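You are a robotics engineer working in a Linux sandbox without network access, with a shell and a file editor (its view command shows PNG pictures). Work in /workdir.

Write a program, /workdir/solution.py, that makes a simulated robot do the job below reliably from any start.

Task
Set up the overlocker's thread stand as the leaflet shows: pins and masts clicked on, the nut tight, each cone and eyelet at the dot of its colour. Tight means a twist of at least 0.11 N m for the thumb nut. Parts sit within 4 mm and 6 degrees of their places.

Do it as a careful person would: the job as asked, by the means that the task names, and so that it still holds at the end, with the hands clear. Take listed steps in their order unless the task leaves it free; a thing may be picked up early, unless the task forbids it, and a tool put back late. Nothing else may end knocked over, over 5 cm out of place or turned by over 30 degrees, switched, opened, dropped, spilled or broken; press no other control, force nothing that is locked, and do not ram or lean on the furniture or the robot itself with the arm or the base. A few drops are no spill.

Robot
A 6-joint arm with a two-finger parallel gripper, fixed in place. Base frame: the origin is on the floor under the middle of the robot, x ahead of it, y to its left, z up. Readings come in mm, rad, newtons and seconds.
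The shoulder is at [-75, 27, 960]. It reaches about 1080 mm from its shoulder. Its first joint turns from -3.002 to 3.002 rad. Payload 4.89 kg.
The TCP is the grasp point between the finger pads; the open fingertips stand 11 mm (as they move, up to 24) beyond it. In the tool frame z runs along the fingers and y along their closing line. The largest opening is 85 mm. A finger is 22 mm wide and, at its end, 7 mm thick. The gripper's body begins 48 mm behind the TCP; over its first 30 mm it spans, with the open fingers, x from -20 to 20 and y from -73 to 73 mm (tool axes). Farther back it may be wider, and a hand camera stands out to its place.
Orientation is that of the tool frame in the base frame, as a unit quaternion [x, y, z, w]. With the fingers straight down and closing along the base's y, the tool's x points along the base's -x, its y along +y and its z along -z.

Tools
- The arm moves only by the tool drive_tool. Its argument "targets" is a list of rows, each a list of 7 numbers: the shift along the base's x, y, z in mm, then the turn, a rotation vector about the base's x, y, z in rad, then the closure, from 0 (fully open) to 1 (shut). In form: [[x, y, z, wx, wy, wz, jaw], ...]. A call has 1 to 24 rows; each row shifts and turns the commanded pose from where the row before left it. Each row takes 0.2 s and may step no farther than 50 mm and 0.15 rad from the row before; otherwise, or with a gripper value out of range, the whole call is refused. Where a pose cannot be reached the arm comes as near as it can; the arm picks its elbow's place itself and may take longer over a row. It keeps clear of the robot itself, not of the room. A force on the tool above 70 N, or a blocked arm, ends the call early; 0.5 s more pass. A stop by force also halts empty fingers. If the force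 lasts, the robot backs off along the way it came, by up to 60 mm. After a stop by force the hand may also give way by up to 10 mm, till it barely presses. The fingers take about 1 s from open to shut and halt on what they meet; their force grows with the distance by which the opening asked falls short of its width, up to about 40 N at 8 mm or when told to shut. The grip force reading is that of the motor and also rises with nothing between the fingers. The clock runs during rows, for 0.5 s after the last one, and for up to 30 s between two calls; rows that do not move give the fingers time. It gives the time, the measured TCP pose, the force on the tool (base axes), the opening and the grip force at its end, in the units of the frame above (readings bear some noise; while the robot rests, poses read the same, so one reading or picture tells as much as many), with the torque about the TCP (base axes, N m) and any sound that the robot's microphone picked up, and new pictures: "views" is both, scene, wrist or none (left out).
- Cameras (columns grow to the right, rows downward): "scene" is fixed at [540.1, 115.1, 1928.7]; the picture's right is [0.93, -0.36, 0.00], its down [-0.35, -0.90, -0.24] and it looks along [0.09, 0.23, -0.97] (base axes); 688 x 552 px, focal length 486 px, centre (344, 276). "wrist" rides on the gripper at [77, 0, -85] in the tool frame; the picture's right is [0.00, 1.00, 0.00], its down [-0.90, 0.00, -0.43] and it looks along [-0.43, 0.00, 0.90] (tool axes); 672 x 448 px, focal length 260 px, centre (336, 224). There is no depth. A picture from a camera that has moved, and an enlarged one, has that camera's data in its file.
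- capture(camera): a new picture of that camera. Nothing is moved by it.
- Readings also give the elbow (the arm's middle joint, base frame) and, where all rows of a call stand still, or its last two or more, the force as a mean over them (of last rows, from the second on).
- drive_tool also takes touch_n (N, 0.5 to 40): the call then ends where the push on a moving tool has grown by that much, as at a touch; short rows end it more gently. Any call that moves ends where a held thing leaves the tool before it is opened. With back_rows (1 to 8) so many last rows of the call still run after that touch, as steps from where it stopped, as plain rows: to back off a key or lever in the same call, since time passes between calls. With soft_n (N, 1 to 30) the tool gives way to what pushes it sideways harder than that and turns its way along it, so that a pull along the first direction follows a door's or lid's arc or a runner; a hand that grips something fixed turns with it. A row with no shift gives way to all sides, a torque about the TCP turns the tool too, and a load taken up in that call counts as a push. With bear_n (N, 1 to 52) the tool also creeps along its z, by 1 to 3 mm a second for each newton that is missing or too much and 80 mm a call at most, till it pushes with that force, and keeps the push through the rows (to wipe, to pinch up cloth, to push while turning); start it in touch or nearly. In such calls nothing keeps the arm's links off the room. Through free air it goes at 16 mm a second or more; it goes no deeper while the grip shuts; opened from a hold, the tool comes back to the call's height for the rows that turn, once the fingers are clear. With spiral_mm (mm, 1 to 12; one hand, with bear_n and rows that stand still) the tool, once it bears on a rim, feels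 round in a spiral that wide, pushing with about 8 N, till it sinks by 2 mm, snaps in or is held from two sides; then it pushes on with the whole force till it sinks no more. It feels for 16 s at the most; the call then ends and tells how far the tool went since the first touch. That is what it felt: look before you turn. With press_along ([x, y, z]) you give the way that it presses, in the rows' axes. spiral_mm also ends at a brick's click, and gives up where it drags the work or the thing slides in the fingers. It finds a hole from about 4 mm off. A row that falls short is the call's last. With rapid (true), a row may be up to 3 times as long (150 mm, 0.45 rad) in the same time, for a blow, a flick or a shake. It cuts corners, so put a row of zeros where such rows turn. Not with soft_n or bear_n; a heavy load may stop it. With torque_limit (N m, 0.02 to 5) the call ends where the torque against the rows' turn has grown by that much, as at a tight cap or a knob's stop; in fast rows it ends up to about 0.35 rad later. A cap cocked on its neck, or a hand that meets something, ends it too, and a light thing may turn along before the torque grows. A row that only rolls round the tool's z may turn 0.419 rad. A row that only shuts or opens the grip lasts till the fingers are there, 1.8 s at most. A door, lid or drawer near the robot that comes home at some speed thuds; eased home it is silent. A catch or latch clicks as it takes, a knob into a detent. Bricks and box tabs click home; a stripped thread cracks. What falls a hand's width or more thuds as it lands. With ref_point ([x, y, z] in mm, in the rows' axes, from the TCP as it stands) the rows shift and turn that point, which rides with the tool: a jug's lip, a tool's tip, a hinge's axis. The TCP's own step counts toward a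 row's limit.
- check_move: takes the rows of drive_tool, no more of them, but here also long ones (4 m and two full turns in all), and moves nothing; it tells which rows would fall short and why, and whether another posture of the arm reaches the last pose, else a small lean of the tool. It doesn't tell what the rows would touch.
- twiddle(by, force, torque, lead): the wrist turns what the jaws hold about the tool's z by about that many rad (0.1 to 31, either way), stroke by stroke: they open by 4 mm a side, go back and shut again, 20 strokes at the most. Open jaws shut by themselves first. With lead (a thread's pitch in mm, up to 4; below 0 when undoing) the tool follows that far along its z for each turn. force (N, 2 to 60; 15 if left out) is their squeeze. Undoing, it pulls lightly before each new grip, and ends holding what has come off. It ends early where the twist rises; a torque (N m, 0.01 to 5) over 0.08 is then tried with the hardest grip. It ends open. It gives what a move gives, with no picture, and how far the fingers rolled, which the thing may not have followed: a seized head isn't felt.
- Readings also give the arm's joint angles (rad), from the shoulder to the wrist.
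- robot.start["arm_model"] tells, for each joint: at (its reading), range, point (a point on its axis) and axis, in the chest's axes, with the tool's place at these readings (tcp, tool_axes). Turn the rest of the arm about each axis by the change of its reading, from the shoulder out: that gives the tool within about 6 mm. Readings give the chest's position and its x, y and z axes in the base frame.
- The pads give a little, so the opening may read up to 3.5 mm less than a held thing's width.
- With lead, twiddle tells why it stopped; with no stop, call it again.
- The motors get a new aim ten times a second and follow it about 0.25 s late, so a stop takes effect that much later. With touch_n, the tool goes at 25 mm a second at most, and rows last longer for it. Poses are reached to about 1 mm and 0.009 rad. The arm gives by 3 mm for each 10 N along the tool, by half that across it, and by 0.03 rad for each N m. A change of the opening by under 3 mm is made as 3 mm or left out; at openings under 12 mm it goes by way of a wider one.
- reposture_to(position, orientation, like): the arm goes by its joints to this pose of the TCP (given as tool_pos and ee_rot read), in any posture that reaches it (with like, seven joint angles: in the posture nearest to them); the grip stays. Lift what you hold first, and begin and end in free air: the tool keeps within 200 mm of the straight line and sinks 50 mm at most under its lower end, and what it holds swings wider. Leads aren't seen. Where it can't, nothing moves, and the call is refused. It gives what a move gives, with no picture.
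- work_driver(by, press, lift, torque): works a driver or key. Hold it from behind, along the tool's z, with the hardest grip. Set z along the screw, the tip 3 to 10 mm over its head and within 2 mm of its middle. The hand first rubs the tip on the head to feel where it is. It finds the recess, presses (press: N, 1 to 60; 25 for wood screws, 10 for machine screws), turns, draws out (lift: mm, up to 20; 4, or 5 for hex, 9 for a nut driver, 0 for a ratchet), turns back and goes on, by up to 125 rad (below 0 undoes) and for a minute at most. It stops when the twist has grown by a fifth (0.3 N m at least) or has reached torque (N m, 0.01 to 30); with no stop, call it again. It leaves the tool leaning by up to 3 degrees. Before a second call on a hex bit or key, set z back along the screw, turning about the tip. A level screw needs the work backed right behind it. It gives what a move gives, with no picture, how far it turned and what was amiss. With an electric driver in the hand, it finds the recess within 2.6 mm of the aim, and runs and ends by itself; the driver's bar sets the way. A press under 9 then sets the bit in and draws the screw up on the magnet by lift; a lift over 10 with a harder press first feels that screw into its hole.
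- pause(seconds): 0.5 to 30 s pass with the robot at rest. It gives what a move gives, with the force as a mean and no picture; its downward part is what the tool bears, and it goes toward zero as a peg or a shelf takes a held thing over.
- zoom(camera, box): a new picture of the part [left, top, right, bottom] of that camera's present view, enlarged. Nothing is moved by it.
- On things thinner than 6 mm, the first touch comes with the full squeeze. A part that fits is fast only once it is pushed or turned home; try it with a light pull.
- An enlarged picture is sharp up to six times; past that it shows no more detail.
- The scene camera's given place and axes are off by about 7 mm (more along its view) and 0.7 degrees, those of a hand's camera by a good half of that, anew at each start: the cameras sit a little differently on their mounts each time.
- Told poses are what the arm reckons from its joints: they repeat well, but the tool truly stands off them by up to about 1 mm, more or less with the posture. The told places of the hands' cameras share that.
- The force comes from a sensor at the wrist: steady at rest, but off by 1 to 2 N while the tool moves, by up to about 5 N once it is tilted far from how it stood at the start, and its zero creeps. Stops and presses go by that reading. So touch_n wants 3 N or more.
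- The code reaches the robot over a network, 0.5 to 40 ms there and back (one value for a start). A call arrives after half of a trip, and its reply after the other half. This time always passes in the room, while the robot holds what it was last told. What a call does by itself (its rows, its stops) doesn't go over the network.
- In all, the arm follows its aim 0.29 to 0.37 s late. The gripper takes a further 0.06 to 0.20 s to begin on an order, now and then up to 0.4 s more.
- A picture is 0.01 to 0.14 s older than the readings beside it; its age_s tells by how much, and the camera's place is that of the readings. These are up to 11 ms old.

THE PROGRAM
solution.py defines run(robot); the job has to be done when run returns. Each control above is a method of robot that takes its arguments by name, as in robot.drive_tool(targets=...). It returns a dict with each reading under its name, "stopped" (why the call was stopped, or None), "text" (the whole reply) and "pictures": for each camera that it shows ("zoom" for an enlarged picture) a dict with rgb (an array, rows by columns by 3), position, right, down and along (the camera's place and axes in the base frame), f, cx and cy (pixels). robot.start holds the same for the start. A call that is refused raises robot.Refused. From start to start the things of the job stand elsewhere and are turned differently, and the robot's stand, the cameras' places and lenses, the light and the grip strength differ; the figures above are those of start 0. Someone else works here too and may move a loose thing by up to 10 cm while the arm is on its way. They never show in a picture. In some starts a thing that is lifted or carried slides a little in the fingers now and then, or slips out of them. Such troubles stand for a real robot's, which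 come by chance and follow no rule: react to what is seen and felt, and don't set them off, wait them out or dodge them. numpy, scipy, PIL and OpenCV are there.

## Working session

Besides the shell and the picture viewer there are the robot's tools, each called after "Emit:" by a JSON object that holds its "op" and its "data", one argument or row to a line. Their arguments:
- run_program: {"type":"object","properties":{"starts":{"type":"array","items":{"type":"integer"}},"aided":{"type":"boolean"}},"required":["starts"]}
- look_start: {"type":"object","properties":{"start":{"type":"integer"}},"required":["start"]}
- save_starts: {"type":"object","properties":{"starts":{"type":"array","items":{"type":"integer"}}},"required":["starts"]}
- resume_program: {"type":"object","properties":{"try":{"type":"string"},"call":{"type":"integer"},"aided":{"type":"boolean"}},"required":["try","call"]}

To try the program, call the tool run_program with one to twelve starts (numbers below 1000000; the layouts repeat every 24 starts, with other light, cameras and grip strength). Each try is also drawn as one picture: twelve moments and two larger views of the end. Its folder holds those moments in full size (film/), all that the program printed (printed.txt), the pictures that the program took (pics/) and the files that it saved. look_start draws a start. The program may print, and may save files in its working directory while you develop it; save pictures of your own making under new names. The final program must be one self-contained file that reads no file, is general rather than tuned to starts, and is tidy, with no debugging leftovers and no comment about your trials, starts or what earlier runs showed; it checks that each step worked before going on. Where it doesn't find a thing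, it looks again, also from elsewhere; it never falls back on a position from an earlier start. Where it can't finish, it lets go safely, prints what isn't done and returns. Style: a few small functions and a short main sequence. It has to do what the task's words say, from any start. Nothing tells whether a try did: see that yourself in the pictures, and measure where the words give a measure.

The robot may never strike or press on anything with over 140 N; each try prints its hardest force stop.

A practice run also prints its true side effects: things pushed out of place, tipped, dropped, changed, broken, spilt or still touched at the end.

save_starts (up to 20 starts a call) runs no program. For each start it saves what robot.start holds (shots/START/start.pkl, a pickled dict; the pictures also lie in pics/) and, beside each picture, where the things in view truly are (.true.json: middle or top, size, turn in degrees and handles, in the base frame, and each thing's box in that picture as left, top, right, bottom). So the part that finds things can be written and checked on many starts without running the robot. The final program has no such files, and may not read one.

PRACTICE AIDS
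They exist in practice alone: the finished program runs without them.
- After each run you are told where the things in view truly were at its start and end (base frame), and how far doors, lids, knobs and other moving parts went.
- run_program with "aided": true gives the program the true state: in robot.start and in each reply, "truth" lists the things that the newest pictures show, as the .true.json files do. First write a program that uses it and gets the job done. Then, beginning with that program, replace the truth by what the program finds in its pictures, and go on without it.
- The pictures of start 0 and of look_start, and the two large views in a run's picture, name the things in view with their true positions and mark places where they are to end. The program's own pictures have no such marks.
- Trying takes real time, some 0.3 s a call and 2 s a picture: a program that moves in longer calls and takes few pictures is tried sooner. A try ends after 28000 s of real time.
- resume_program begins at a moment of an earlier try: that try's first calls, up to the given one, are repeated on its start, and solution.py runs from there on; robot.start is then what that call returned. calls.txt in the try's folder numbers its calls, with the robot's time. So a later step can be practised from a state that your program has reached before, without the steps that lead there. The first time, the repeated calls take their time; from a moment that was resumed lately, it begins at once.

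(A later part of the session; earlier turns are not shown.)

```bash
cd /workdir; sed -n 30,185p src/b_vision.py
```

```text
def largest_patch(mask, radius):
    """The largest patch of a mask that a disc can sweep, with its holes filled, and its border."""
    mask = cv2.morphologyEx(mask, cv2.MORPH_OPEN, disc(radius))
    border = max(cv2.findContours(mask, cv2.RETR_EXTERNAL, cv2.CHAIN_APPROX_NONE)[0], key=cv2.contourArea)
    return cv2.fillPoly(np.zeros_like(mask), [border], 1), border[:, 0]


def sample(image, pixels):
    x, y = np.moveaxis(pixels.astype(np.float32), -1, 0)
    return cv2.remap(image, x, y, cv2.INTER_LINEAR, borderMode=cv2.BORDER_REPLICATE)


def fill(mask, pixels, value=1):
    hull = cv2.convexHull(np.clip(pixels * 16, -1e6, 1e6).astype(np.int32))
    cv2.fillConvexPoly(mask, hull, value, cv2.LINE_8, 4)


def opposed(rgb):
    red, green, blue = cv2.split(rgb)
    return np.dstack([(red + green + blue) / 3, red - blue, green - (red + blue) / 2])


def colour_features(rgb, blur):
    return opposed(np.log(blurred(rgb, blur) + 4))


def gradients(features, blur):
    """Colour gradients along x and y, scaled so that a faint but true edge measures about 1."""
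    return [cv2.Sobel(features * np.float32([1, 2.5, 2.5]), -1, *order, scale=blur * 5) for order in ((1, 0), (0, 1))]


def edge_directions(gx, gy):
    """Cosine and sine of twice the angle of each edge, fading to nothing where the edge is weak."""
    return np.dstack([dot(gx, gx) - dot(gy, gy), 2 * dot(gx, gy)]) / (dot(gx, gx) + dot(gy, gy) + 1)[..., None]


@dataclass(eq=False)
class View:
    """A picture with its camera, and a mask of the pixels that something hides."""
    rgb: np.ndarray
    hidden: np.ndarray
    pose: np.ndarray
    f: float
    centre: np.ndarray
    camera: str = "wrist"

    @classmethod
    def of(cls, reading, camera):
        picture = reading["pictures"][camera]
        axes = np.array([picture[name] for name in ("right", "down", "along")]).T
        return cls(picture["rgb"], np.zeros(picture["rgb"].shape[:2], np.uint8), frame(picture["position"], axes),
                   picture["f"], np.array([picture["cx"], picture["cy"]]) - 0.5, camera)

    @cached_property
    def slopes(self):
        light = blurred(self.rgb, 5).mean(-1, keepdims=True) + 4
        return [slope / light for slope in gradients(opposed(blurred(self.rgb, 0.9)), 0.9)]

    def local(self, points):
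        return (points - self.pose[:3, 3]) @ self.pose[:3, :3]

    def project(self, points):
        local = self.local(points)
        return self.f * local[..., :2] / np.maximum(local[..., 2:], 1) + self.centre

    def shows(self, pixels):
        inside = ((pixels > 3) & (pixels < np.array(self.hidden.shape[::-1]) - 4)).all(-1)
        return inside & (sample(self.hidden, pixels.reshape(-1, *pixels.shape[-2:])) == 0).reshape(inside.shape)

    def rays(self, pixels):
        return np.dstack([(pixels - self.centre) / self.f, np.ones(pixels.shape[:2])]) @ self.pose[:3, :3].T

    def scale(self, point):
        """Pixels for each mm at this point."""
        return self.f / max(self.local(point)[2], 30)

    def cast(self, points, level):
        """Where the rays through these points meet a level."""
        rays = points - self.pose[:3, 3]
        return self.pose[:3, 3] + rays * (level - self.pose[2, 3]) / np.minimum(rays[..., 2:], -1e-3)

    def without(self, shapes):
        """The same view, with what these convex shapes cover marked as hidden."""
        cover = np.zeros_like(self.hidden)
        for corners in shapes:
            if self.local(corners)[:, 2].min() > 5:
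                fill(cover, self.project(corners))
        return replace(self, hidden=self.hidden | grown(cover, 3))

    def around(self, points, margin):
        pixels, size = self.project(points), np.array(self.hidden.shape[::-1])
        low = np.clip(pixels.min(0) - margin, 0, size - 16).astype(int)
        high = np.clip(pixels.max(0) + margin, low + 16, size).astype(int)
        window = np.s_[low[1]:high[1], low[0]:high[0]]
        return replace(self, rgb=self.rgb[window], hidden=self.hidden[window], centre=self.centre - low)


def outline(view, part, pose):
    """Visible points of the part's outline (part frame), their normals in the picture and their weights."""
    solids = part.solids[:1 if part is BASE else None]
    cover = np.zeros_like(view.hidden)
    for solid in solids:
        fill(cover, view.project(apply(pose, solid.corners)))
    found = []
    for solid, is_mark in [(s, False) for s in solids] + [(s, True) for s in part.marks]:
        pixels = view.project(apply(pose, solid.corners))
        ring = cv2.convexHull(pixels.astype(np.float32), returnPoints=False)[:, 0]
        ring = np.r_[ring, ring[0]]
        run = np.r_[0, np.cumsum(norm(np.diff(pixels[ring], axis=0)))]
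        stops = np.linspace(0, run[-1], min(int(run[-1] / (1.0 if is_mark else 2.5)), 200), endpoint=False)
        points = np.stack([np.interp(stops, run, c) for c in solid.corners[ring].T], 1)
        normals = unit(np.diff(pixels[ring], axis=0))[np.searchsorted(run, stops, "right") - 1, ::-1] * [1, -1]
        pixels = view.project(apply(pose, points))
        good = view.shows(pixels) & (is_mark | (sample(cover, (pixels + 2.5 * normals)[None])[0] == 0))
        weight = 1.0 if solid.colour in COLOURS and (is_mark or part is not BASE) else 0.4
        found.append((points[good], normals[good], np.full(good.sum(), weight)))
    return [np.concatenate(column) for column in zip(*found)]


def outline_scores(view, part, pose, trials, blur):
    """How well, up to 1, edges in the picture run along the outline at each of the trial poses."""
    points, normals, weights = outline(view, part, pose)
    if len(points) < LEAST_OUTLINE:
        return np.zeros(len(trials))
    directions = edge_directions(*gradients(colour_features(view.rgb, blur), blur))
    wanted = np.c_[normals[:, 0] ** 2 - normals[:, 1] ** 2, 2 * normals.prod(1)] * (weights / weights.sum())[:, None]
    return np.einsum("tpk,pk->t", sample(directions, view.project(apply(trials, points))), wanted)


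def edge_matches(view, part, pose, reach):
    """For each outline point, the strongest edge within reach (pixels) along its normal."""
    points, normals, weights = outline(view, part, pose)
    if not len(points):
        return points, normals, normals, weights
    line = view.project(apply(pose, points))[:, None] + normals[:, None] * np.linspace(-reach, reach, 33)[:, None]
    gx, gy = (sample(slope, line) for slope in view.slopes)
    strength = norm(gx * normals[:, :1, None] + gy * normals[:, 1:, None])
    peaks = (strength / np.maximum(strength.max(1, keepdims=True), 1e-6)) ** 16
    targets = (line * peaks[..., None]).sum(1) / np.maximum(peaks.sum(1), 1e-6)[:, None]
    return points, normals, targets, weights * np.minimum(strength.max(1) / 2, 1)


def misfit(view, pose, matches):
    points, normals, targets, weights = matches
    return dot(view.project(apply(pose, points)) - targets, normals) * weights


def locate(view, part, pose, pivot, spread):
    """Fits the part's outline to the picture and returns the pose and its score.

    The part may shift along and turn about the axes of pivot by up to the six numbers in spread.
    """
    scale = view.scale(apply(pose, part.middle)[0])
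    spread = np.array(spread, float)
    free = np.flatnonzero(spread)
```

```bash
cd /workdir; cat src/c_room.py src/e_arm.py
```

```text
# ---------------------------------------------------------------- the room

MAP_CELLS, MAP_CELL = 1000, 3.0   # of the map round the robot: cells along a side, and their size
LOW_CLUTTER, HIGH_CLUTTER, LEAFLET_SLOPE = 80.0, 300.0, 1.5


def map_places(level):
    cells = np.dstack(np.indices((MAP_CELLS, MAP_CELLS))[::-1])
    return np.dstack([(cells - MAP_CELLS / 2) * MAP_CELL, np.full(cells.shape[:2], level)])


def map_cells(places):
    return places[..., :2] / MAP_CELL + MAP_CELLS / 2


def clutter_round(top, border, places):
    """Points on whatever borders the table's top but its front edge.

    All of it is taken to be tall, except that it rises from its foremost point no faster than the leaning leaflet.
    """
    def behind_top(feet):
        ahead = feet + np.arange(10, 600, 10)[:, None, None] * unit((SHOULDER - feet) * [1, 1, 0])
        return feet[sample(top, map_cells(ahead)).sum(0) > 6]

    whole = np.zeros_like(top)
    fill(whole, border)
    rim = behind_top(places[border[::4, 1], border[::4, 0]])
    feet = np.r_[rim, behind_top(places[::6, ::6][(whole > top)[::6, ::6]])]
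    insets = sample(cv2.distanceTransform(whole, cv2.DIST_L2, 5), map_cells(feet)[None])[0] * MAP_CELL
    heights = np.minimum(LOW_CLUTTER + LEAFLET_SLOPE * (insets.max() - insets), HIGH_CLUTTER)
    walls = np.linspace(rim, rim + heights[:len(rim), None] * UP, 12, endpoint=False)
    return np.r_[walls.reshape(-1, 3), feet + heights[:, None] * UP]


class Room:
    """What is known of the table and of the things on it."""

    def __init__(self, scene):
        self.level = USUAL_TABLE_HEIGHT
        aim = scene.cast(scene.pose[:3, 3] + scene.pose[:3, 2], self.level)
        self.centre = (SHOULDER + EASY_REACH * unit((aim - SHOULDER) * [1, 1, 0])) * [1, 1, 0] + self.level * UP
        self.wood = {}              # the table's colour to each camera
        self.scene_fix = None       # from the fixed camera's told pose to its true one; None if it is of no use
        self.bare = np.zeros((MAP_CELLS, MAP_CELLS), np.uint8)   # where the table's top has been seen
        self.clutter = self.spots = np.zeros((0, 3))
        self.insets = np.zeros(0)   # how far each spot is from the table's edge
        self.base = Thing(BASE)
        self.things = [Thing(seat.part) for step in LEAFLET for seat in step]

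    @property
    def heading(self):
        return np.arctan2(*(self.centre - SHOULDER)[1::-1])

    @property
    def known(self):
        return [thing for thing in [self.base] + self.things if thing.pose is not None]

    @property
    def loose(self):
        return [thing for thing in self.things if thing.pose is not None and not thing.seat]

    @property
    def lost(self):
        return [thing for thing in self.things if thing.pose is None]

    @property
    def open_seats(self):
        """The open seats of the leaflet's first unfinished step, the farthest from the shoulder first."""
        filled = [thing.seat for thing in self.things]
        seats = next(filter(None, ([seat for seat in step if seat not in filled] for step in LEAFLET)), [])
        outward = (self.base.pose[:3, 3] - SHOULDER) @ self.base.pose[:3, 0]
        return sorted(seats, key=lambda seat: -seat.place[0] * outward)

    @property
    def post(self):
        """The pose of the foot of the base's post."""
        return self.base.pose @ frame([0, POST_Y, PLATE])

    def seat_pose(self, seat):
        return self.base.pose @ frame(seat.place)

    def is_topmost(self, thing):
        """Tells if no later part has been put on over a seated one."""
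        later = self.things[self.things.index(thing) + 1:]
        return not any(other.seat and other.part is not thing.part and other.seat.place[:2] == thing.seat.place[:2]
                       for other in later)

    def is_astray(self, thing):
        """Tells if a loose thing is anywhere but at rest on the bare table."""
        points = thing.points
        return (self.off_plate(points).min() < 8 or abs(points[:, 2].min() - self.level) > 1.5
                or abs(thing.slant - thing.tilt) > 1)

    def move_base(self, pose):
        self.base.pose = pose
        for thing in self.things:
            if thing.seat:
                thing.pose = self.seat_pose(thing.seat)

    def off_plate(self, points):
        """How far these points are from the base's plate, seen from above."""
        local = (points - self.base.pose[:3, 3]) @ self.base.pose[:3, :2]
        return norm(np.maximum(abs(local) - BASE.boxes[0, 1, :2], 0))

    def level_at(self, point):
        return self.level + PLATE * (self.off_plate(point) == 0)

    def peril(self, places):
        """How bad a fall from these places would be; a thing should end neither on the stand nor off the table."""
        height = np.maximum(places[..., 2] - self.level, 0)
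        scatter = 40 + 0.7 * height
        distance, nearest = cKDTree(self.spots[:, :2]).query(places[..., :2])
        to_edge = np.minimum(self.insets[nearest] - distance, FARTHEST - norm((places - SHOULDER)[..., :2]))
        return height / 50 + 4 * np.exp(-self.off_plate(places) / scatter) + 8 * np.exp(-to_edge / scatter)

    def note_wood(self, views):
        """Takes the table's colour from what one camera's views show round its middle."""
        span = np.arange(-250, 251, 10)
        places, samples = self.centre + np.stack(np.meshgrid(span, span, [0]), -1)[:, :, 0], []
        for view in views:
            pixels = view.project(places)
            samples.append(sample(colour_features(view.rgb, 2), pixels)[view.shows(pixels)])
        self.wood[views[0].camera] = np.median(np.concatenate(samples), 0)

    def ground(self, view):
        bounds = self.centre - 1000, self.centre + 1000
        if len(self.spots):
            bounds = self.spots.min(0) - 350, self.spots.max(0) + 350
        return Ground(view, self.level, bounds, self.wood[view.camera])

    def base_in(self, grounds):
        """The base's pose as the best of some pictures shows it, or None."""
        found = [(ground.match(BASE, pose, 2)[0], pose, ground)
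                 for ground in grounds for pose in ground.search(BASE, lambda point: self.level)]
        score, pose, ground = max(found, key=lambda t: t[0], default=(0, None, None))
        print(f"   base in {np.sort([t[0] for t in found])[::-1][:6]}")  #DEV
        return locate(ground.view, BASE, pose, pose, [4, 4, 0, 0, 0, 0.03])[0] if score > RECOGNISED else None

    def track_base(self, ground):
        """Keeps the base's pose where the picture bears it out, else looks for it anew."""
        score, pose = ground.follow(BASE, self.base.pose, 3)
        if score < RECOGNISED - 0.1 or norm(apply(pose, BASE.points) - self.base.points).max() > 7:
            pose = self.base_in([ground])
            if pose is not None:
                self.move_base(pose)

    def track(self, ground):
        """Brings the things that a picture shows up to date, and takes them out of it."""
        if ground.share_seen(self.base) > 0.8:
            self.track_base(ground)
        for thing in sorted(self.known, key=lambda thing: (thing is not self.base, -thing.points[:, 2].max())):
            if thing in self.loose and not self.is_astray(thing):
                self.update(ground, thing)
            if thing.pose is not None:
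                ground.explain(thing)

    def update(self, ground, thing):
        """Follows a loose thing that has shifted, and counts it as lost where the table shows in its place."""
        bare = ground.share_bare(thing)
        score, pose = ground.follow(thing.part, thing.pose, 6) if ground.share_seen(thing) > 0.85 else (GONE, None)
        print(f"   follow {thing.part.name} {score:.2f} bare {bare:.2f}") if score < .6 and score != GONE or bare > .4 else 0  #DEV
        if score > RECOGNISED:
            if norm(apply(pose, thing.part.points) - thing.points).max() * ground.view.scale(thing.middle) > 1.5:
                thing.pose = pose
        elif bare > (0.15 if score < GONE else 0.55):
            thing.lose()

    def recognise(self, grounds):
        """Tracks the known things in some pictures, and looks in them for lost ones that are at rest."""
        for ground in grounds:
            self.track(ground)
        for kinds, ground in product((CONES.values(), [BAR, HOLDER], [MAST, EXTENSION, NUT], [PIN]), grounds):
            found = [Thing(part, pose) for part in kinds if any(thing.part is part for thing in self.lost)
                     for pose in ground.search(part, self.level_at)]
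            for guess in sorted(found, key=lambda guess: -verdict(grounds, guess) - guess.part.radius / 400):
                thing = next((thing for thing in self.lost if thing.part is guess.part), None)
                if thing and verdict(grounds, guess) > RECOGNISED:
                    thing.pose = guess.pose
                    print(f"   found {thing.part.name} {verdict(grounds, guess):.2f} {thing.middle} {thing.slant:.0f} {TRUTH(thing)}")  #DEV
                    for other in grounds:
                        other.explain(thing)

    def seek(self, grounds, target):
        """Looks in several pictures at once for lost things round a point, however they may lie."""
        span, heights = np.arange(-300, 300, 5), np.arange(self.level + 8, max(target[2] + 30, self.level + 130), 8)
        places = np.stack(np.meshgrid(target[0] + span, target[1] + span, heights), -1).reshape(-1, len(heights), 3)
        places = places[cKDTree(self.spots[:, :2]).query(places[:, 0, :2])[0] < 80]
        for thing in sorted(self.lost, key=lambda thing: -thing.part.radius):
            best = RECOGNISED - 0.1 * thing.elusive
            for place in sightings(grounds, thing.part.anchor, places):
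                pose = fit_any_way(grounds, thing.part, place)
                support = np.sort([ground.support(Thing(thing.part, pose)) for ground in grounds])[-3:].mean()
                print(f"      fit {thing.part.name} {support:.2f} {pose[:3, 3]}")  #DEV
                if support > best:
                    best, thing.pose = support, pose
                if best > BEYOND_DOUBT:
                    break
            if thing.pose is not None:
                print(f"   sought {thing.part.name} {best:.2f} {thing.middle} slant {thing.slant:.0f} {TRUTH(thing)}")  #DEV
                self.settle(thing)
                print(f"   settled {thing.middle} slant {thing.slant:.0f} astray {self.is_astray(thing)} seat {bool(thing.seat)} {TRUTH(thing)}")  #DEV
                for ground in grounds:
                    ground.explain(thing)

    def settle(self, thing):
        """Rounds a measured pose off to one of rest, or to an open seat that the thing has slid on to by itself."""
        pivot, error = frame(thing.middle), (thing.tilt - thing.slant) * DEG
        pose = pivot @ turn(unit(cross(UP, thing.pose[:3, 2])), error) @ inv(pivot) @ thing.pose
        if norm(apply(pose, thing.part.points) - thing.points).max() < 4:
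            thing.pose = pose
        height = (thing.points[:, 2] - self.level_at(thing.points)).min()
        if abs(height) < 5:
            thing.pose = raised(thing.pose, -height)
        for seat in self.open_seats:
            slides_on = seat.part is thing.part and (seat.part is HOLDER or seat.covered)
            if slides_on and thing.slant < 1 and norm((self.seat_pose(seat) - thing.pose)[:3, 3]) < 5:
                thing.seat, thing.pose = seat, self.seat_pose(seat)

    def map_table(self, grounds):
        """Notes the free spots of the table, and the clutter round them."""
        places = map_places(self.level)
        under = np.zeros_like(self.bare)
        for ground in grounds:
            self.bare |= sample(np.uint8(ground.wood), ground.cells(places))
        for thing in self.known:
            fill(under, map_cells(thing.points))
        self.bare |= grown(under, 12 / MAP_CELL)
        top, border = largest_patch(largest_patch(self.bare, 6 / MAP_CELL)[0], 30 / MAP_CELL)
        self.clutter = clutter_round(top, border, places)
        insets = cv2.distanceTransform(top, cv2.DIST_L2, 5)[::7, ::7] * MAP_CELL
        self.spots, self.insets = places[::7, ::7][insets > 75], insets[insets > 75]
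        self.centre = self.spots.mean(0)


# ---------------------------------------------------------------- the arm

STILL = [np.zeros(6)]
GIVE = 0.38   # mm that the arm yields for each N


def rolls(angle, rate):
    """Rows that turn an upright tool clockwise, by no more than rate each."""
    count = int(abs(angle) / rate) + 1
    return [np.r_[0, 0, 0, -angle / count * UP]] * count


class Arm:
    """The robot's controls, in terms of poses."""

    def __init__(self, robot):
        self.robot, self.reading = robot, robot.start
        self.opening = FULL_OPENING   # as asked for
        self.mount = np.eye(4)        # from the hand camera's told pose to its true one
        self.unclicked = False        # a part has been heard to pop off
        self.stopped, self.sounds = None, ""

    @property
    def pose(self):
        return frame(self.reading["tool_pos"], Rotation.from_quat(self.reading["ee_rot"]).as_matrix())

    @property
    def joints(self):
        return np.delete(self.reading["joint angles"], 2)

    @property
    def width(self):
        return max(self.reading["gripper_width"], 0)

    def call(self, control, **arguments):
        self.reading = getattr(self.robot, control)(**arguments)
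        heard = str(self.reading.get("heard", ""))
        self.sounds, self.unclicked = self.sounds + heard, self.unclicked or "pop" in heard
        self.stopped = self.reading["stopped"] or ("out of reach" if "out of reach" in self.reading["text"] else None)
        return self.stopped

    def drive(self, rows, **options):
        """Runs rows of shifts and turns; returns why they were stopped, if they were."""
        targets = [[*map(float, row), 1 - self.opening / FULL_OPENING] for row in rows]
        for first in range(0, len(targets), 24):
            stopped = self.call("drive_tool", targets=targets[first:first + 24], **options)
            if stopped:
                return stopped
        return None

    def move(self, *poses, **options):
        """Goes through poses in straight lines; returns why it was stopped, if it was."""
        rows = []
        for step in (between(a, b) for a, b in pairwise([self.pose, *poses])):
            count = int(max(norm(step[:3]) / 49, norm(step[3:]) / 0.148)) + 1
            rows += [step / count] * count
        return self.drive(rows + STILL * ("touch_n" not in options), **options)

    def follow(self, path, strides):
        """Goes along a path of joint angles, in rows of about the given lengths."""
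        poses = [self.pose]
        tools = skeleton(path)[-1]
        for (pose, after), stride in zip(pairwise(tools), strides):
            step = between(poses[-1], after)
            if norm(step[:3]) > stride or norm(step[3:]) > stride / 325:
                poses.append(pose)
        if self.move(*poses[1:], tools[-1]):
            raise Setback(f"the arm stopped short ({self.stopped})")
        if abs(self.joints - path[-1]).max() > 0.25:
            raise Setback("the arm did not get where it was sent")

    def settle(self, goal):
        """Moves to a pose and takes out what it can of the error that remains."""
        for _ in range(3):
            if self.move(goal):
                raise Setback(f"the arm stopped short ({self.stopped})")
            if norm(between(self.pose, goal) * [1, 1, 0.3, 70, 70, 70]) < 0.7:
                return

    def press(self, force, **options):
        """Pushes straight down with a force, then eases off again."""
        before = self.reading
        self.drive(STILL * 6, bear_n=force, press_along=[0, 0, -1], **options)
        print(f"      bear {self.reading['tool_pos']} {self.reading['ft_force']} {self.reading['ft_torque']} {self.stopped}")  #DEV
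        self.ease(before)

    def ease(self, before):
        """Takes off the push that has built up since an earlier reading."""
        push = max(self.reading["ft_force"][2] - before["ft_force"][2], 0)
        self.drive([np.r_[GIVE * push * UP, 0, 0, 0]] + STILL)

    def grip(self, opening):
        self.opening = float(np.clip(opening, 0, FULL_OPENING))
        self.drive(STILL * 3)

    def hand_view(self):
        """A picture from the hand, and the tool's pose as it was taken."""
        view = View.of(self.robot.capture(camera="wrist"), "wrist")
        tool = view.pose @ inv(CAMERA)
        view.pose = view.pose @ self.mount
        return view.without(apply(tool, box_corners(hand_boxes(self.width)))), tool

    def scene_view(self, fix, sharp):
        """A picture from the fixed camera; a sharp one is pieced together from four enlargements."""
        view = View.of(self.robot.capture(camera="scene"), "scene")
        if sharp:
            height, width = view.hidden.shape
            rgb = np.float32(cv2.resize(view.rgb, None, fx=2, fy=2))
            for x, y in product((0, width // 2), (0, height // 2)):
                tile = self.robot.zoom(camera="scene", box=[x, y, x + width // 2, y + height // 2])
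                tile = cv2.resize(tile["pictures"]["zoom"]["rgb"], (width, height))
                window = rgb[2 * y:2 * y + height, 2 * x:2 * x + width]
                window[:] = tile * (blurred(window, 8) + 4) / (blurred(tile, 8) + 4)
            view = View(rgb, np.zeros(rgb.shape[:2], np.uint8), view.pose, 2 * view.f, 2 * view.centre + 0.5, "scene")
        view.pose = fix @ view.pose
        *limbs, tool = skeleton(self.joints)
        ends = [SHOULDER, *limbs, tool[:3, 3] - 100 * tool[:3, 2]]
        cube = box_corners(np.array([[[-55] * 3, [55] * 3]]))[0]
        hand = apply(tool, box_corners(hand_boxes(self.width) + [[-10], [10]]))
        return view.without([*hand, *(np.r_[a + cube, b + cube] for a, b in pairwise(ends))])
```

```bash
cd /workdir; cat src/d_plan.py
```

```text
# ---------------------------------------------------------------- planning

TIP_GAP, TIGHT, ROOMY = 1.8, 3.0, 25.0   # gaps: of fingertips over the table, the least elsewhere, on the way
STRADDLE, RELEASE = 18.0, 12.0           # how much wider than a thing the fingers are before and after holding it
MOST_LEAN = 75.0                         # degrees from straight down
MESH, SPAN = 32.0, 9                     # of the lattice on which ways are found: its spacing, and cells to each side
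DRAG = 45.0                              # how far a thing is drawn at a time, where it cannot be taken
MOST_SLIDE = 42.0                        # how far the base may be drawn toward the robot
HOVER = 16.0                             # how far over its seat a part is looked at


def gap(pose, boxes, points, rounded=False):
    """The distance, up to ROOMY, between a cloud of points and boxes, or cylinders, that ride on a pose."""
    local = pose[:3, :3].T @ points.T - (pose[:3, 3] @ pose[:3, :3])[:, None]
    if rounded:
        local[0], local[1] = np.sqrt(local[0] ** 2 + local[1] ** 2), 0
    low, high = boxes[:, 0, :, None], boxes[:, 1, :, None]
    local = local[:, ((local > low.min(0) - ROOMY) & (local < high.max(0) + ROOMY)).all(0)]
    outside = np.maximum(np.maximum(low - local, local - high), 0)
    return np.sqrt((outside ** 2).sum(1).min(initial=ROOMY ** 2))


def posture_cost(joints):
    """Grows with the tool's lean and toward the ends of the joints' travel; infinite beyond them."""
    lean = np.arccos(np.clip(-skeleton(joints)[-1][..., 2, 2], -1, 1)) / DEG
    margin = np.minimum(joints - JOINT_LOW, JOINT_HIGH - joints)
    cost = lean ** 2 / 80 + (np.maximum(0.3 - margin, 0) * [0, 0, 90, 30, 30, 20]).sum(-1) + abs(joints[..., 5])
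    return np.where((margin > 0).all(-1), cost, np.inf)


def cheapest(costs, surcharge):
    """The least total and its index; the costly surcharge is only worked out where it can matter."""
    best = np.inf, None
    for index in np.argsort(costs):
        if costs[index] >= best[0]:
            break
        best = min(best, (costs[index] + surcharge(index), index), key=lambda t: t[0])
    return best


class Obstacles:
    """The clutter and the things that the arm has to stay clear of."""

    def __init__(self, room, without=None):
        self.room, self.level = room, room.level
        self.points = np.concatenate([room.clutter, [[0, 0, 0]]] + [t.points for t in room.known if t is not without])
        self.tree = cKDTree(self.points)
        self.above = cache(lambda floor: self.points[self.points[:, 2] > floor + 0.5])

    def clearance(self, joints, opening, floor=None, load=None):
        """The least gap round the arm, its hand and its load; the fingertips may come down to a floor."""
        bend, first, second, third, tool = skeleton(joints)
        limbs = np.linspace([bend, first, second, third], [first, second, third, tool[:3, 3] - 115 * tool[:3, 2]], 16)
        limb_gaps = np.minimum(self.tree.query(limbs, distance_upper_bound=80)[0], limbs[..., 2] - self.level)
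        boxes = hand_boxes(opening)
        corners = apply(tool, box_corners(boxes))
        heights = corners[..., 2].min(1) - (floor or self.level)
        if floor:
            fingers = boxes[:, 1, 2] > 0
            heights[fingers] = np.where(heights[fingers] > 1, ROOMY, 0)
        gaps = [(limb_gaps - [50, 48, 45, 40]).min(), heights.min(), segment_distance(corners, bend, first).min() - 42,
                gap(tool, boxes, self.above(round(floor or self.level, 1)))]
        if load:
            part, pose = load[0], tool @ load[1]
            gaps += [gap(pose, part.boxes, self.points, rounded=not part.sides),
                     apply(pose, part.points)[:, 2].min() - self.level]
        return min(gaps)

    def crowding(self, tool, openings, rise, floor):
        """The cost of working at a pose that the tool comes straight down to from rise above."""
        joints = joints_for(raised(tool, np.linspace(0, rise, int(rise / 22) + 2)))
        if np.isinf(posture_cost(joints)).any():
            return np.inf
        least = 15.0
        for step, opening in [(joints[0], openings[0])] + [(step, openings[1]) for step in joints]:
            least = min(least, self.clearance(step, opening, floor))
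            if least < TIGHT:
                return np.inf
        return (15 - least) ** 2 / 3

    def lattice(self, start, goal, load):
        """Postures beside, above and below the direct way: their joints, points of the hand, and a toll per mm."""
        probes = np.array([[0, 0, 24], [95, 0, -100], [0, 70, -50], [0, -70, -50], [0, 0, -HAND]])
        if load:
            probes = np.r_[probes, apply(load[1], box_corners(load[0].boxes).reshape(-1, 3)[:8])]
        fine = apply(skeleton(np.linspace(start, goal, 30))[-1], probes)
        direct = skeleton(np.linspace(start, goal, int(norm(np.diff(fine, axis=0)).max(1).sum() / MESH) + 2))[-1]
        heading = (direct[-1] - direct[0])[:3, 3] * [1, 1, 0]
        aside = unit(cross(UP, heading) if norm(heading) > 60 else (direct[0, :3, 3] - SHOULDER) * [1, 1, 0])
        span = np.arange(-SPAN, SPAN + 1) * MESH
        tools = frame(span[:, None, None] * aside + span[:, None] * UP) @ direct[:, None, None]
        joints, points = joints_for(tools), apply(tools, probes)
        lowest = points[..., 2].min(-1)
        if load:
            below = apply(tools @ load[1], load[0].middle)[..., 0, :]
            below[..., 2] = lowest
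            toll = 1 + self.room.peril(below)
        else:
            toll = 1 + np.maximum(self.level + 140 - lowest, 0) / 50
        low, high = np.min([JOINT_LOW, start, goal], 0) - 0.01, np.max([JOINT_HIGH, start, goal], 0) + 0.01
        toll[((joints < low) | (joints > high)).any(-1) | (lowest < self.level - 10)] = np.inf
        return joints, points, toll

    def ray(self, joints, way, opening, load):
        """Joint angles and gaps along a straight line from a posture, for as far as it is clear."""
        leg = joints_for(frame(np.outer(np.arange(0, 150, 6), way)) @ skeleton(joints)[-1])
        gaps = np.array([self.clearance(stop, opening, load=load) for stop in leg])
        clear = np.isfinite(posture_cost(leg)) & (gaps >= np.minimum(np.maximum.accumulate(gaps), 1.5))
        count = 1 + np.cumprod(clear[1:]).sum()
        return leg[:count], gaps[:count]

    def way_out(self, joints, opening, load):
        """Joint angles along that straight line from a posture on which there is the most room."""
        ways = [unit(np.array(way)) for way in product((-1, 0, 1), (-1, 0, 1), (1, 0)) if any(way)]
        return max((self.ray(joints, way, opening, load) for way in ways), key=lambda ray: ray[1].sum())[0]

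    def route(self, start, goal, opening, load=None):
        """Joint angles along a clear way from start to goal, if need be with a straight way out and in."""
        with suppress(Setback):
            return self.lattice_route(start, goal, opening, load)
        out, back = self.way_out(start, opening, load), self.way_out(goal, opening, load)[::-1]
        return np.concatenate([out, self.lattice_route(out[-1], back[0], opening, load), back])

    def lattice_route(self, start, goal, opening, load):
        """Joint angles along the cheapest clear way over the lattice; a load is kept low and out of peril."""
        joints, points, toll = self.lattice(start, goal, load)
        first, last = (0, SPAN, SPAN), (len(joints) - 1, SPAN, SPAN)
        to_go = 1.5 * norm(points - points[last]).max(-1)
        room_at = cache(lambda node: self.clearance(joints[node], opening, load=load))
        frontier, parents = [(0.0, 0.0, first, first, 0.0)], {}
        while last not in parents:
            if not frontier:
                raise Setback("the arm finds no clear way")
            _, cost, node, parent, unchecked = heappop(frontier)
            if node in parents:
                continue
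            if unchecked:
                least = room_at(node)
                if least > 1 and least + room_at(parent) < unchecked:
                    stops = np.linspace(joints[parent], joints[node], int(unchecked / max(least, 8)) + 2)[1:-1]
                    least = min([least] + [self.clearance(stop, opening, load=load) for stop in stops])
                if least > 1:
                    cost += unchecked * ((ROOMY - least) / 5) ** 2
                    heappush(frontier, (cost + to_go[node], cost, node, parent, 0.0))
                continue
            parents[node] = parent
            near = np.array(list(product((0, 1), (-1, 0, 1), (-1, 0, 1)))) + node
            near = tuple(near[((near >= 0) & (near < toll.shape)).all(1)].T)
            lengths = norm(points[near] - points[node]).max(-1) + 1
            totals = np.where(abs(joints[near] - joints[node]).max(-1) < 0.8, cost + lengths * toll[near], np.inf)
            for other, total, length in zip(zip(*near), totals, lengths):
                if total < np.inf and other not in parents:
                    heappush(frontier, (total + to_go[other], total, other, node, length))
        nodes = [last]
        while nodes[-1] != first:
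            nodes.append(parents[nodes[-1]])
        print(f"   route {len(nodes)} nodes of {len(parents)} least {min(map(room_at, nodes)):.0f} lows {np.int32([points[n][:, 2].min() - self.level for n in nodes[::-2]])}") if load else 0  #DEV
        return np.concatenate([np.linspace(joints[a], joints[b], 7)[1:] for a, b in pairwise(nodes[::-1])])

    def passages(self, tool, entries, opening, load):
        """The least gap and the joint angles along each entry that the arm can follow to a pose."""
        for entry in entries:
            leg = joints_for(entry @ tool)
            if np.isfinite(posture_cost(leg)).all():
                least = min(self.clearance(joints, opening, load=load) for joints in leg[::3])
                if least > TIGHT:
                    yield least, leg


def entries_to(room, seat):
    """Motions that bring a part to a covered seat: from the front, along the row, or swung round the shoulder."""
    if not seat.covered:
        return []
    x, left_to_go = seat.place[0], np.linspace(1, 0, 40)
    shifts = np.array([[0, -75, 20], [0, -40, 20], [195 - x, 0, 0], [-195 - x, 0, 0]]) @ room.base.pose[:3, :3].T
    here = (room.seat_pose(seat)[:3, 3] - SHOULDER) * [1, 1, 0]
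    swings = np.arcsin(cross(unit(here), unit(here + shifts[2:]))[:, 2])
    return ([frame(np.outer(left_to_go, shift)) for shift in shifts]
            + [frame(SHOULDER) @ turn(UP, left_to_go * swing) @ frame(-SHOULDER) for swing in swings])


def viewpoints(target, leans, distances):
    """Tool poses from which the hand's camera has the target in plain sight, past the fingers."""
    sight = unit(np.array([-0.18, 0, 1]))
    return np.array([frame(target) @ turn(UP, yaw * DEG) @ turn(EY, (180 + lean) * DEG)
                     @ frame(-CAMERA[:3, 3] - distance * sight)
                     for yaw, lean, distance in product(range(0, 360, 20), leans, distances)])


@dataclass
class Move:
    """How a thing is taken and where it is put."""
    cost: float
    pick: np.ndarray      # the tool's pose as it takes the thing
    grasp: np.ndarray     # the tool's pose in the thing's frame
    width: float
    askew: float          # how much wider the thing may be for not lying square to the fingers
    floor: float          # the level that the fingertips may come down to
    goal: np.ndarray = None
    seat: Seat = None


@dataclass
class Goals:
    """Poses in which a thing may be put, each with a cost."""
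    poses: np.ndarray
    costs: np.ndarray
    ceiling: float = 0.0  # the height from which the thing has to come straight down
    lean: float = MOST_LEAN
    entries: list = ()


def rise_over(tool, opening, points):
    """How far the tool has to go up for its fingertips to be above these points."""
    return points[:, 2].max() - apply(tool, box_corners(hand_boxes(opening)))[..., 2].min() + 14


def deepest_bite(thing, height, width, axis):
    """How far the fingertips may reach past a grip, so that they stay off the table once the thing is turned up."""
    above, down, across = (height, -axis[2], axis[0]) if thing.slant < 150 else (width / 2, abs(axis[0]), axis[2])
    return 16 if thing.slant < 1 or down < 0.25 else np.clip((above - TIP_GAP - 11 * abs(across)) / down, 4, 16)


def grasps(thing, floor, skews, rolls):
    """Ways to take a thing from over a floor, with the hand square to it but for a skew and a roll in degrees."""
    part = thing.part
    sides = turn(UP, np.array([0, np.pi])) if part.sides == 1 else [np.eye(4)]
    poses = thing.pose @ part.spins()
    poses = poses[abs(poses[:, 2, 1]) < np.clip(abs(poses[:, 2, 1]).min() + 0.01, 0.12, 0.5)]
    for (rank, (height, width)), side, pose, skew, roll in product(enumerate(part.grips), sides, poses, skews, rolls):
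        station, askew = frame([0, 0, height]) @ side, 0.5 * (abs(skew) + abs(roll))
        pivot, tip = frame((pose @ station)[:3, 3]), fingertip(width)
        squared = pivot @ turn(UP, skew * DEG) @ inv(pivot) @ pose @ turn(UP, roll * DEG)
        depth = pivot[2, 3] - floor - TIP_GAP - abs(squared[2, 1]) * ((width + askew + STRADDLE) / 2 + 7)
        for pitched in station @ turn(EY, np.arange(0, 360, 5) * DEG):
            up = (squared @ pitched)[2, :3]
            if up[2] < -np.cos(MOST_LEAN * DEG) and depth > 3:
                bite = deepest_bite(thing, height, width, pitched[2, :3])
                centre, lowest = np.array([0, 0, tip - bite]), np.array([-11 * np.clip(6 * up[0], -1, 1), 0, tip])
                grasp = pitched @ frame(max(1 - depth / dot(centre - lowest, up), 0) * (centre - lowest) - centre)
                cost = 6 * rank + 5 * askew + 16 - bite + max(part.middle[2] - 15 - height, 0)
                yield Move(cost, squared @ grasp, grasp, width, askew, floor)


def best_goal(obstacles, part, grasp, width, goals):
    """The cost and the pose of the goal to which a part, so grasped, is best brought."""
    tools = goals.poses @ grasp
    costs = goals.costs + posture_cost(joints_for(tools))
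    costs[(tools[:, 2, 2] > -np.cos((goals.lean + 1) * DEG)) | (abs(tools[:, 2, 1]) > 0.12)] = np.inf

    def crowding(k):
        points = apply(goals.poses[k], part.points)
        rise = max(rise_over(tools[k], width, points), goals.ceiling - goals.poses[k, 2, 3], HOVER)
        cost = obstacles.crowding(tools[k], (width, width + RELEASE), rise, points[:, 2].min())
        if goals.entries and np.isfinite(cost):
            hover = raised(tools[k], goals.ceiling - goals.poses[k, 2, 3])
            if not any(least > 8 for least, _ in obstacles.passages(hover, goals.entries, width, (part, inv(grasp)))):
                return np.inf
        return cost

    cost, k = cheapest(costs, crowding)
    return cost, None if k is None else goals.poses[k]


def plan_move(room, thing, goals, skews=(0,), rolls=(0,)):
    """The best way to take a thing to one of the goals, or None."""
    part, obstacles, points = thing.part, Obstacles(room, without=thing), thing.points
    floors = [max(points[:, 2].min(), room.level)]
    if room.off_plate(points).min() < 30 and abs(floors[0] - room.level - PLATE) > 0.5:
        floors.append(room.level + PLATE)
    moves, endings = [move for floor in floors for move in grasps(thing, floor, skews, rolls)], {}

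    def ending(move):
        key = move.grasp.round(1).tobytes()
        if key not in endings:
            fits = all(gap(move.grasp, hand_boxes(move.width + spare), part.points) > 1 for spare in (5, STRADDLE))
            endings[key] = best_goal(obstacles, part, move.grasp, move.width, goals) if fits else (np.inf, None)
        return endings[key]

    def surcharge(k):
        move = moves[k]
        opening = move.width + move.askew + STRADDLE
        if gap(move.pick, hand_boxes(opening), points) < 1:
            return np.inf
        rise = max(rise_over(move.pick, opening, points), 40)
        cost = obstacles.crowding(move.pick, (move.width, opening), rise, move.floor)
        return cost if np.isinf(cost) else cost + ending(move)[0]

    picks = np.array([move.pick for move in moves]).reshape(-1, 4, 4)
    cost, k = cheapest([move.cost for move in moves] + posture_cost(joints_for(picks)), surcharge)
    return None if k is None else replace(moves[k], cost=cost, goal=ending(moves[k])[1])


def plan_touch(room, thing, spots, shifts, leans=(0,)):
    """The tool pose that best puts the shut fingertips on one of some spots of a thing, and the best shift from there.

    The shifts are given with a cost each; the earlier spots are preferred.
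    """
    obstacles, options = Obstacles(room, without=thing), []
    for (rank, spot), (shift, cost), yaw, lean in product(enumerate(spots), shifts, range(0, 360, 30), leans):
        tip = np.array([11 * np.sign(lean), 0, fingertip(0)])
        tool = frame(spot) @ turn(UP, yaw * DEG) @ turn(EY, (180 - lean) * DEG) @ frame(-tip)
        options.append((cost + 5 * rank, tool, shift, spot[2] - 2))

    def crowding(k):
        _, tool, shift, floor = options[k]
        return sum(obstacles.crowding(frame(share * shift) @ tool, (0, 0), 30, floor) for share in (0, 0.5, 1)) / 3

    costs, tools, shifts, _ = map(np.array, zip(*options))
    _, k = cheapest(costs + posture_cost(joints_for(tools)), crowding)
    if k is None:
        raise Setback(f"the fingers cannot get at the {thing.part.name}")
    return tools[k], shifts[k]


def plan_drag(room, thing):
    """Where to touch a thing, and how to shift it toward open table; a bar on its side is tipped over."""
    points, tree = thing.points, Obstacles(room, without=thing).tree
    line = apply(thing.pose, np.outer([0, 0.3, -0.3], EX * 256 if thing.part is BAR else UP * thing.part.radius))
    line += thing.middle - line[0]
    spots = [points[np.argmax(points[:, 2] - norm((points - place)[:, :2]))] for place in line]
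    shifts = DRAG * turn(UP, np.arange(0, 360, 30) * DEG)[:, :3, 0]
    if thing.part is BAR and abs(thing.pose[2, 1]) > 0.7:
        shifts = DRAG * unit(thing.pose[None, :3, 2] * [-1, -1, 0])
    spare = [np.mean([np.sqrt(tree.query(points + share * shift)[0].clip(0, 40)) for share in (0.2, 0.5, 1)])
             for shift in shifts]
    costs = 60 * (room.peril(thing.middle + shifts) / 4 - spare)
    return plan_touch(room, thing, spots, sorted(zip(shifts, costs), key=lambda t: t[1])[:3], (0, 25, 50, 65))


def plan_slide(room):
    """A tool pose for holding the base by its post, if there is room, and a shift that brings the post within reach."""
    obstacles, inward = Obstacles(room, without=room.base), (SHOULDER - room.post[:3, 3]) * [1, 1, 0]
    tools = raised(room.post, fingertip(POST_WIDTH) + 3) @ MAST.spins() @ turn(EY, np.pi)
    _, k = cheapest(posture_cost(joints_for(tools)),
                    lambda k: obstacles.crowding(tools[k], (POST_WIDTH, POST_WIDTH + STRADDLE), 35, room.post[2, 3]))
    angles = np.arange(-40, 41, 10) * DEG
    lengths = np.minimum((norm(inward) - NUT_REACH + 12) / np.cos(angles), MOST_SLIDE)
    shifts = lengths[:, None] * (turn(UP, angles)[:, :3, :3] @ unit(inward))
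    points = np.concatenate([thing.points for thing in room.loose])
    gaps = np.array([room.off_plate(points - shift).min(initial=12) for shift in shifts])
    return None if k is None else tools[k], shifts[np.argmin(norm(inward - shifts) + lengths / 2 - 2 * gaps)]


def free_spots(room, thing, tilt):
    """Goals at which a thing can rest with room round it and within easy reach."""
    rest = thing.part.resting(tilt, 0)
    spots = room.spots * [1, 1, 0] + room.level * UP
    spare = cKDTree(Obstacles(room, without=thing).points[:, :2]).query(spots[:, :2])[0]
    spare -= norm(apply(rest, thing.part.points)[:, :2]).max()
    costs = (norm(spots - thing.middle) / 20 + np.maximum(75 - spare, 0) + 6 * room.peril(spots + 50 * UP)
             + np.maximum(abs(norm((spots - SHOULDER)[:, :2]) - EASY_REACH) - 90, 0) / 4)
    costs[spare < 25] = np.inf
    if tilt == thing.tilt and tilt % 180 == 0:
        costs[norm((spots - thing.middle)[:, :2]) < 40] = np.inf
    chosen = []
    while len(chosen) < 8 and np.isfinite(costs.min()):
        chosen.append((spots[costs.argmin()], costs.min()))
        costs[norm(spots - chosen[-1][0]) < 60] = np.inf
    if not chosen:
        raise Setback("the table has no free spot")
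    sides = turn(UP, np.array([0, np.pi] if tilt % 180 else [0.0]))
    turns = (turn(UP, np.arange(0, 360, 20) * DEG)[:, None] @ rest @ sides).reshape(-1, 4, 4)
    return Goals(np.concatenate([frame(spot) @ turns for spot, _ in chosen]),
                 np.repeat([cost for _, cost in chosen], len(turns)))


def lies_well(obstacles, part, pose):
    """Tells if a leaning hand has room to stand a part up from where it lies."""
    heading = np.arctan2(pose[1, 2], pose[0, 2])
    joints = joints_for(frame(apply(pose, part.middle)[0] + 22 * UP) @ turn(UP, heading) @ turn(EY, 230 * DEG))
    return pose[2, 2] > -0.5 and posture_cost(joints) < 50 and obstacles.clearance(joints, 40, obstacles.level) > 12


def places_to_lay(room, thing):
    goals, obstacles = free_spots(room, thing, thing.part.rests[1]), Obstacles(room, without=thing)
    goals.costs += [140 if lies_well(obstacles, thing.part, pose) else np.inf for pose in goals.poses]
    return goals


def seat_goals(room, seat):
    """Goals for a part on its seat, each way round that it fits."""
    part, home = seat.part, room.seat_pose(seat)
    poses = np.concatenate([raised(home, slide) @ part.spins() for slide in part.slides])
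    return Goals(poses, 4 * (poses[:, 2, 3] - home[2, 3]), home[2, 3] + part.depth + HOVER, part.lean,
                 entries_to(room, seat))


def plan(room, thing, seat):
    """The next move of a thing: to its seat, else upright within easy reach, else to lie where it can be stood up."""
    move = thing.upright and not room.is_astray(thing) and plan_move(room, thing, seat_goals(room, seat))
    if move:
        return replace(move, seat=seat)
    move = plan_move(room, thing, free_spots(room, thing, 0))
    if not (thing.upright or thing.part is BAR or move and lies_well(Obstacles(room, thing), thing.part, thing.pose)):
        goals = places_to_lay(room, thing)
        move = min(filter(None, [move, plan_move(room, thing, goals)]), key=lambda move: move.cost, default=None)
        move = move or plan_move(room, thing, goals, (0, -12, 12, -24, 24), (0, -10, 10, -20, 20))
    return move and replace(move, cost=move.cost + 200)
```

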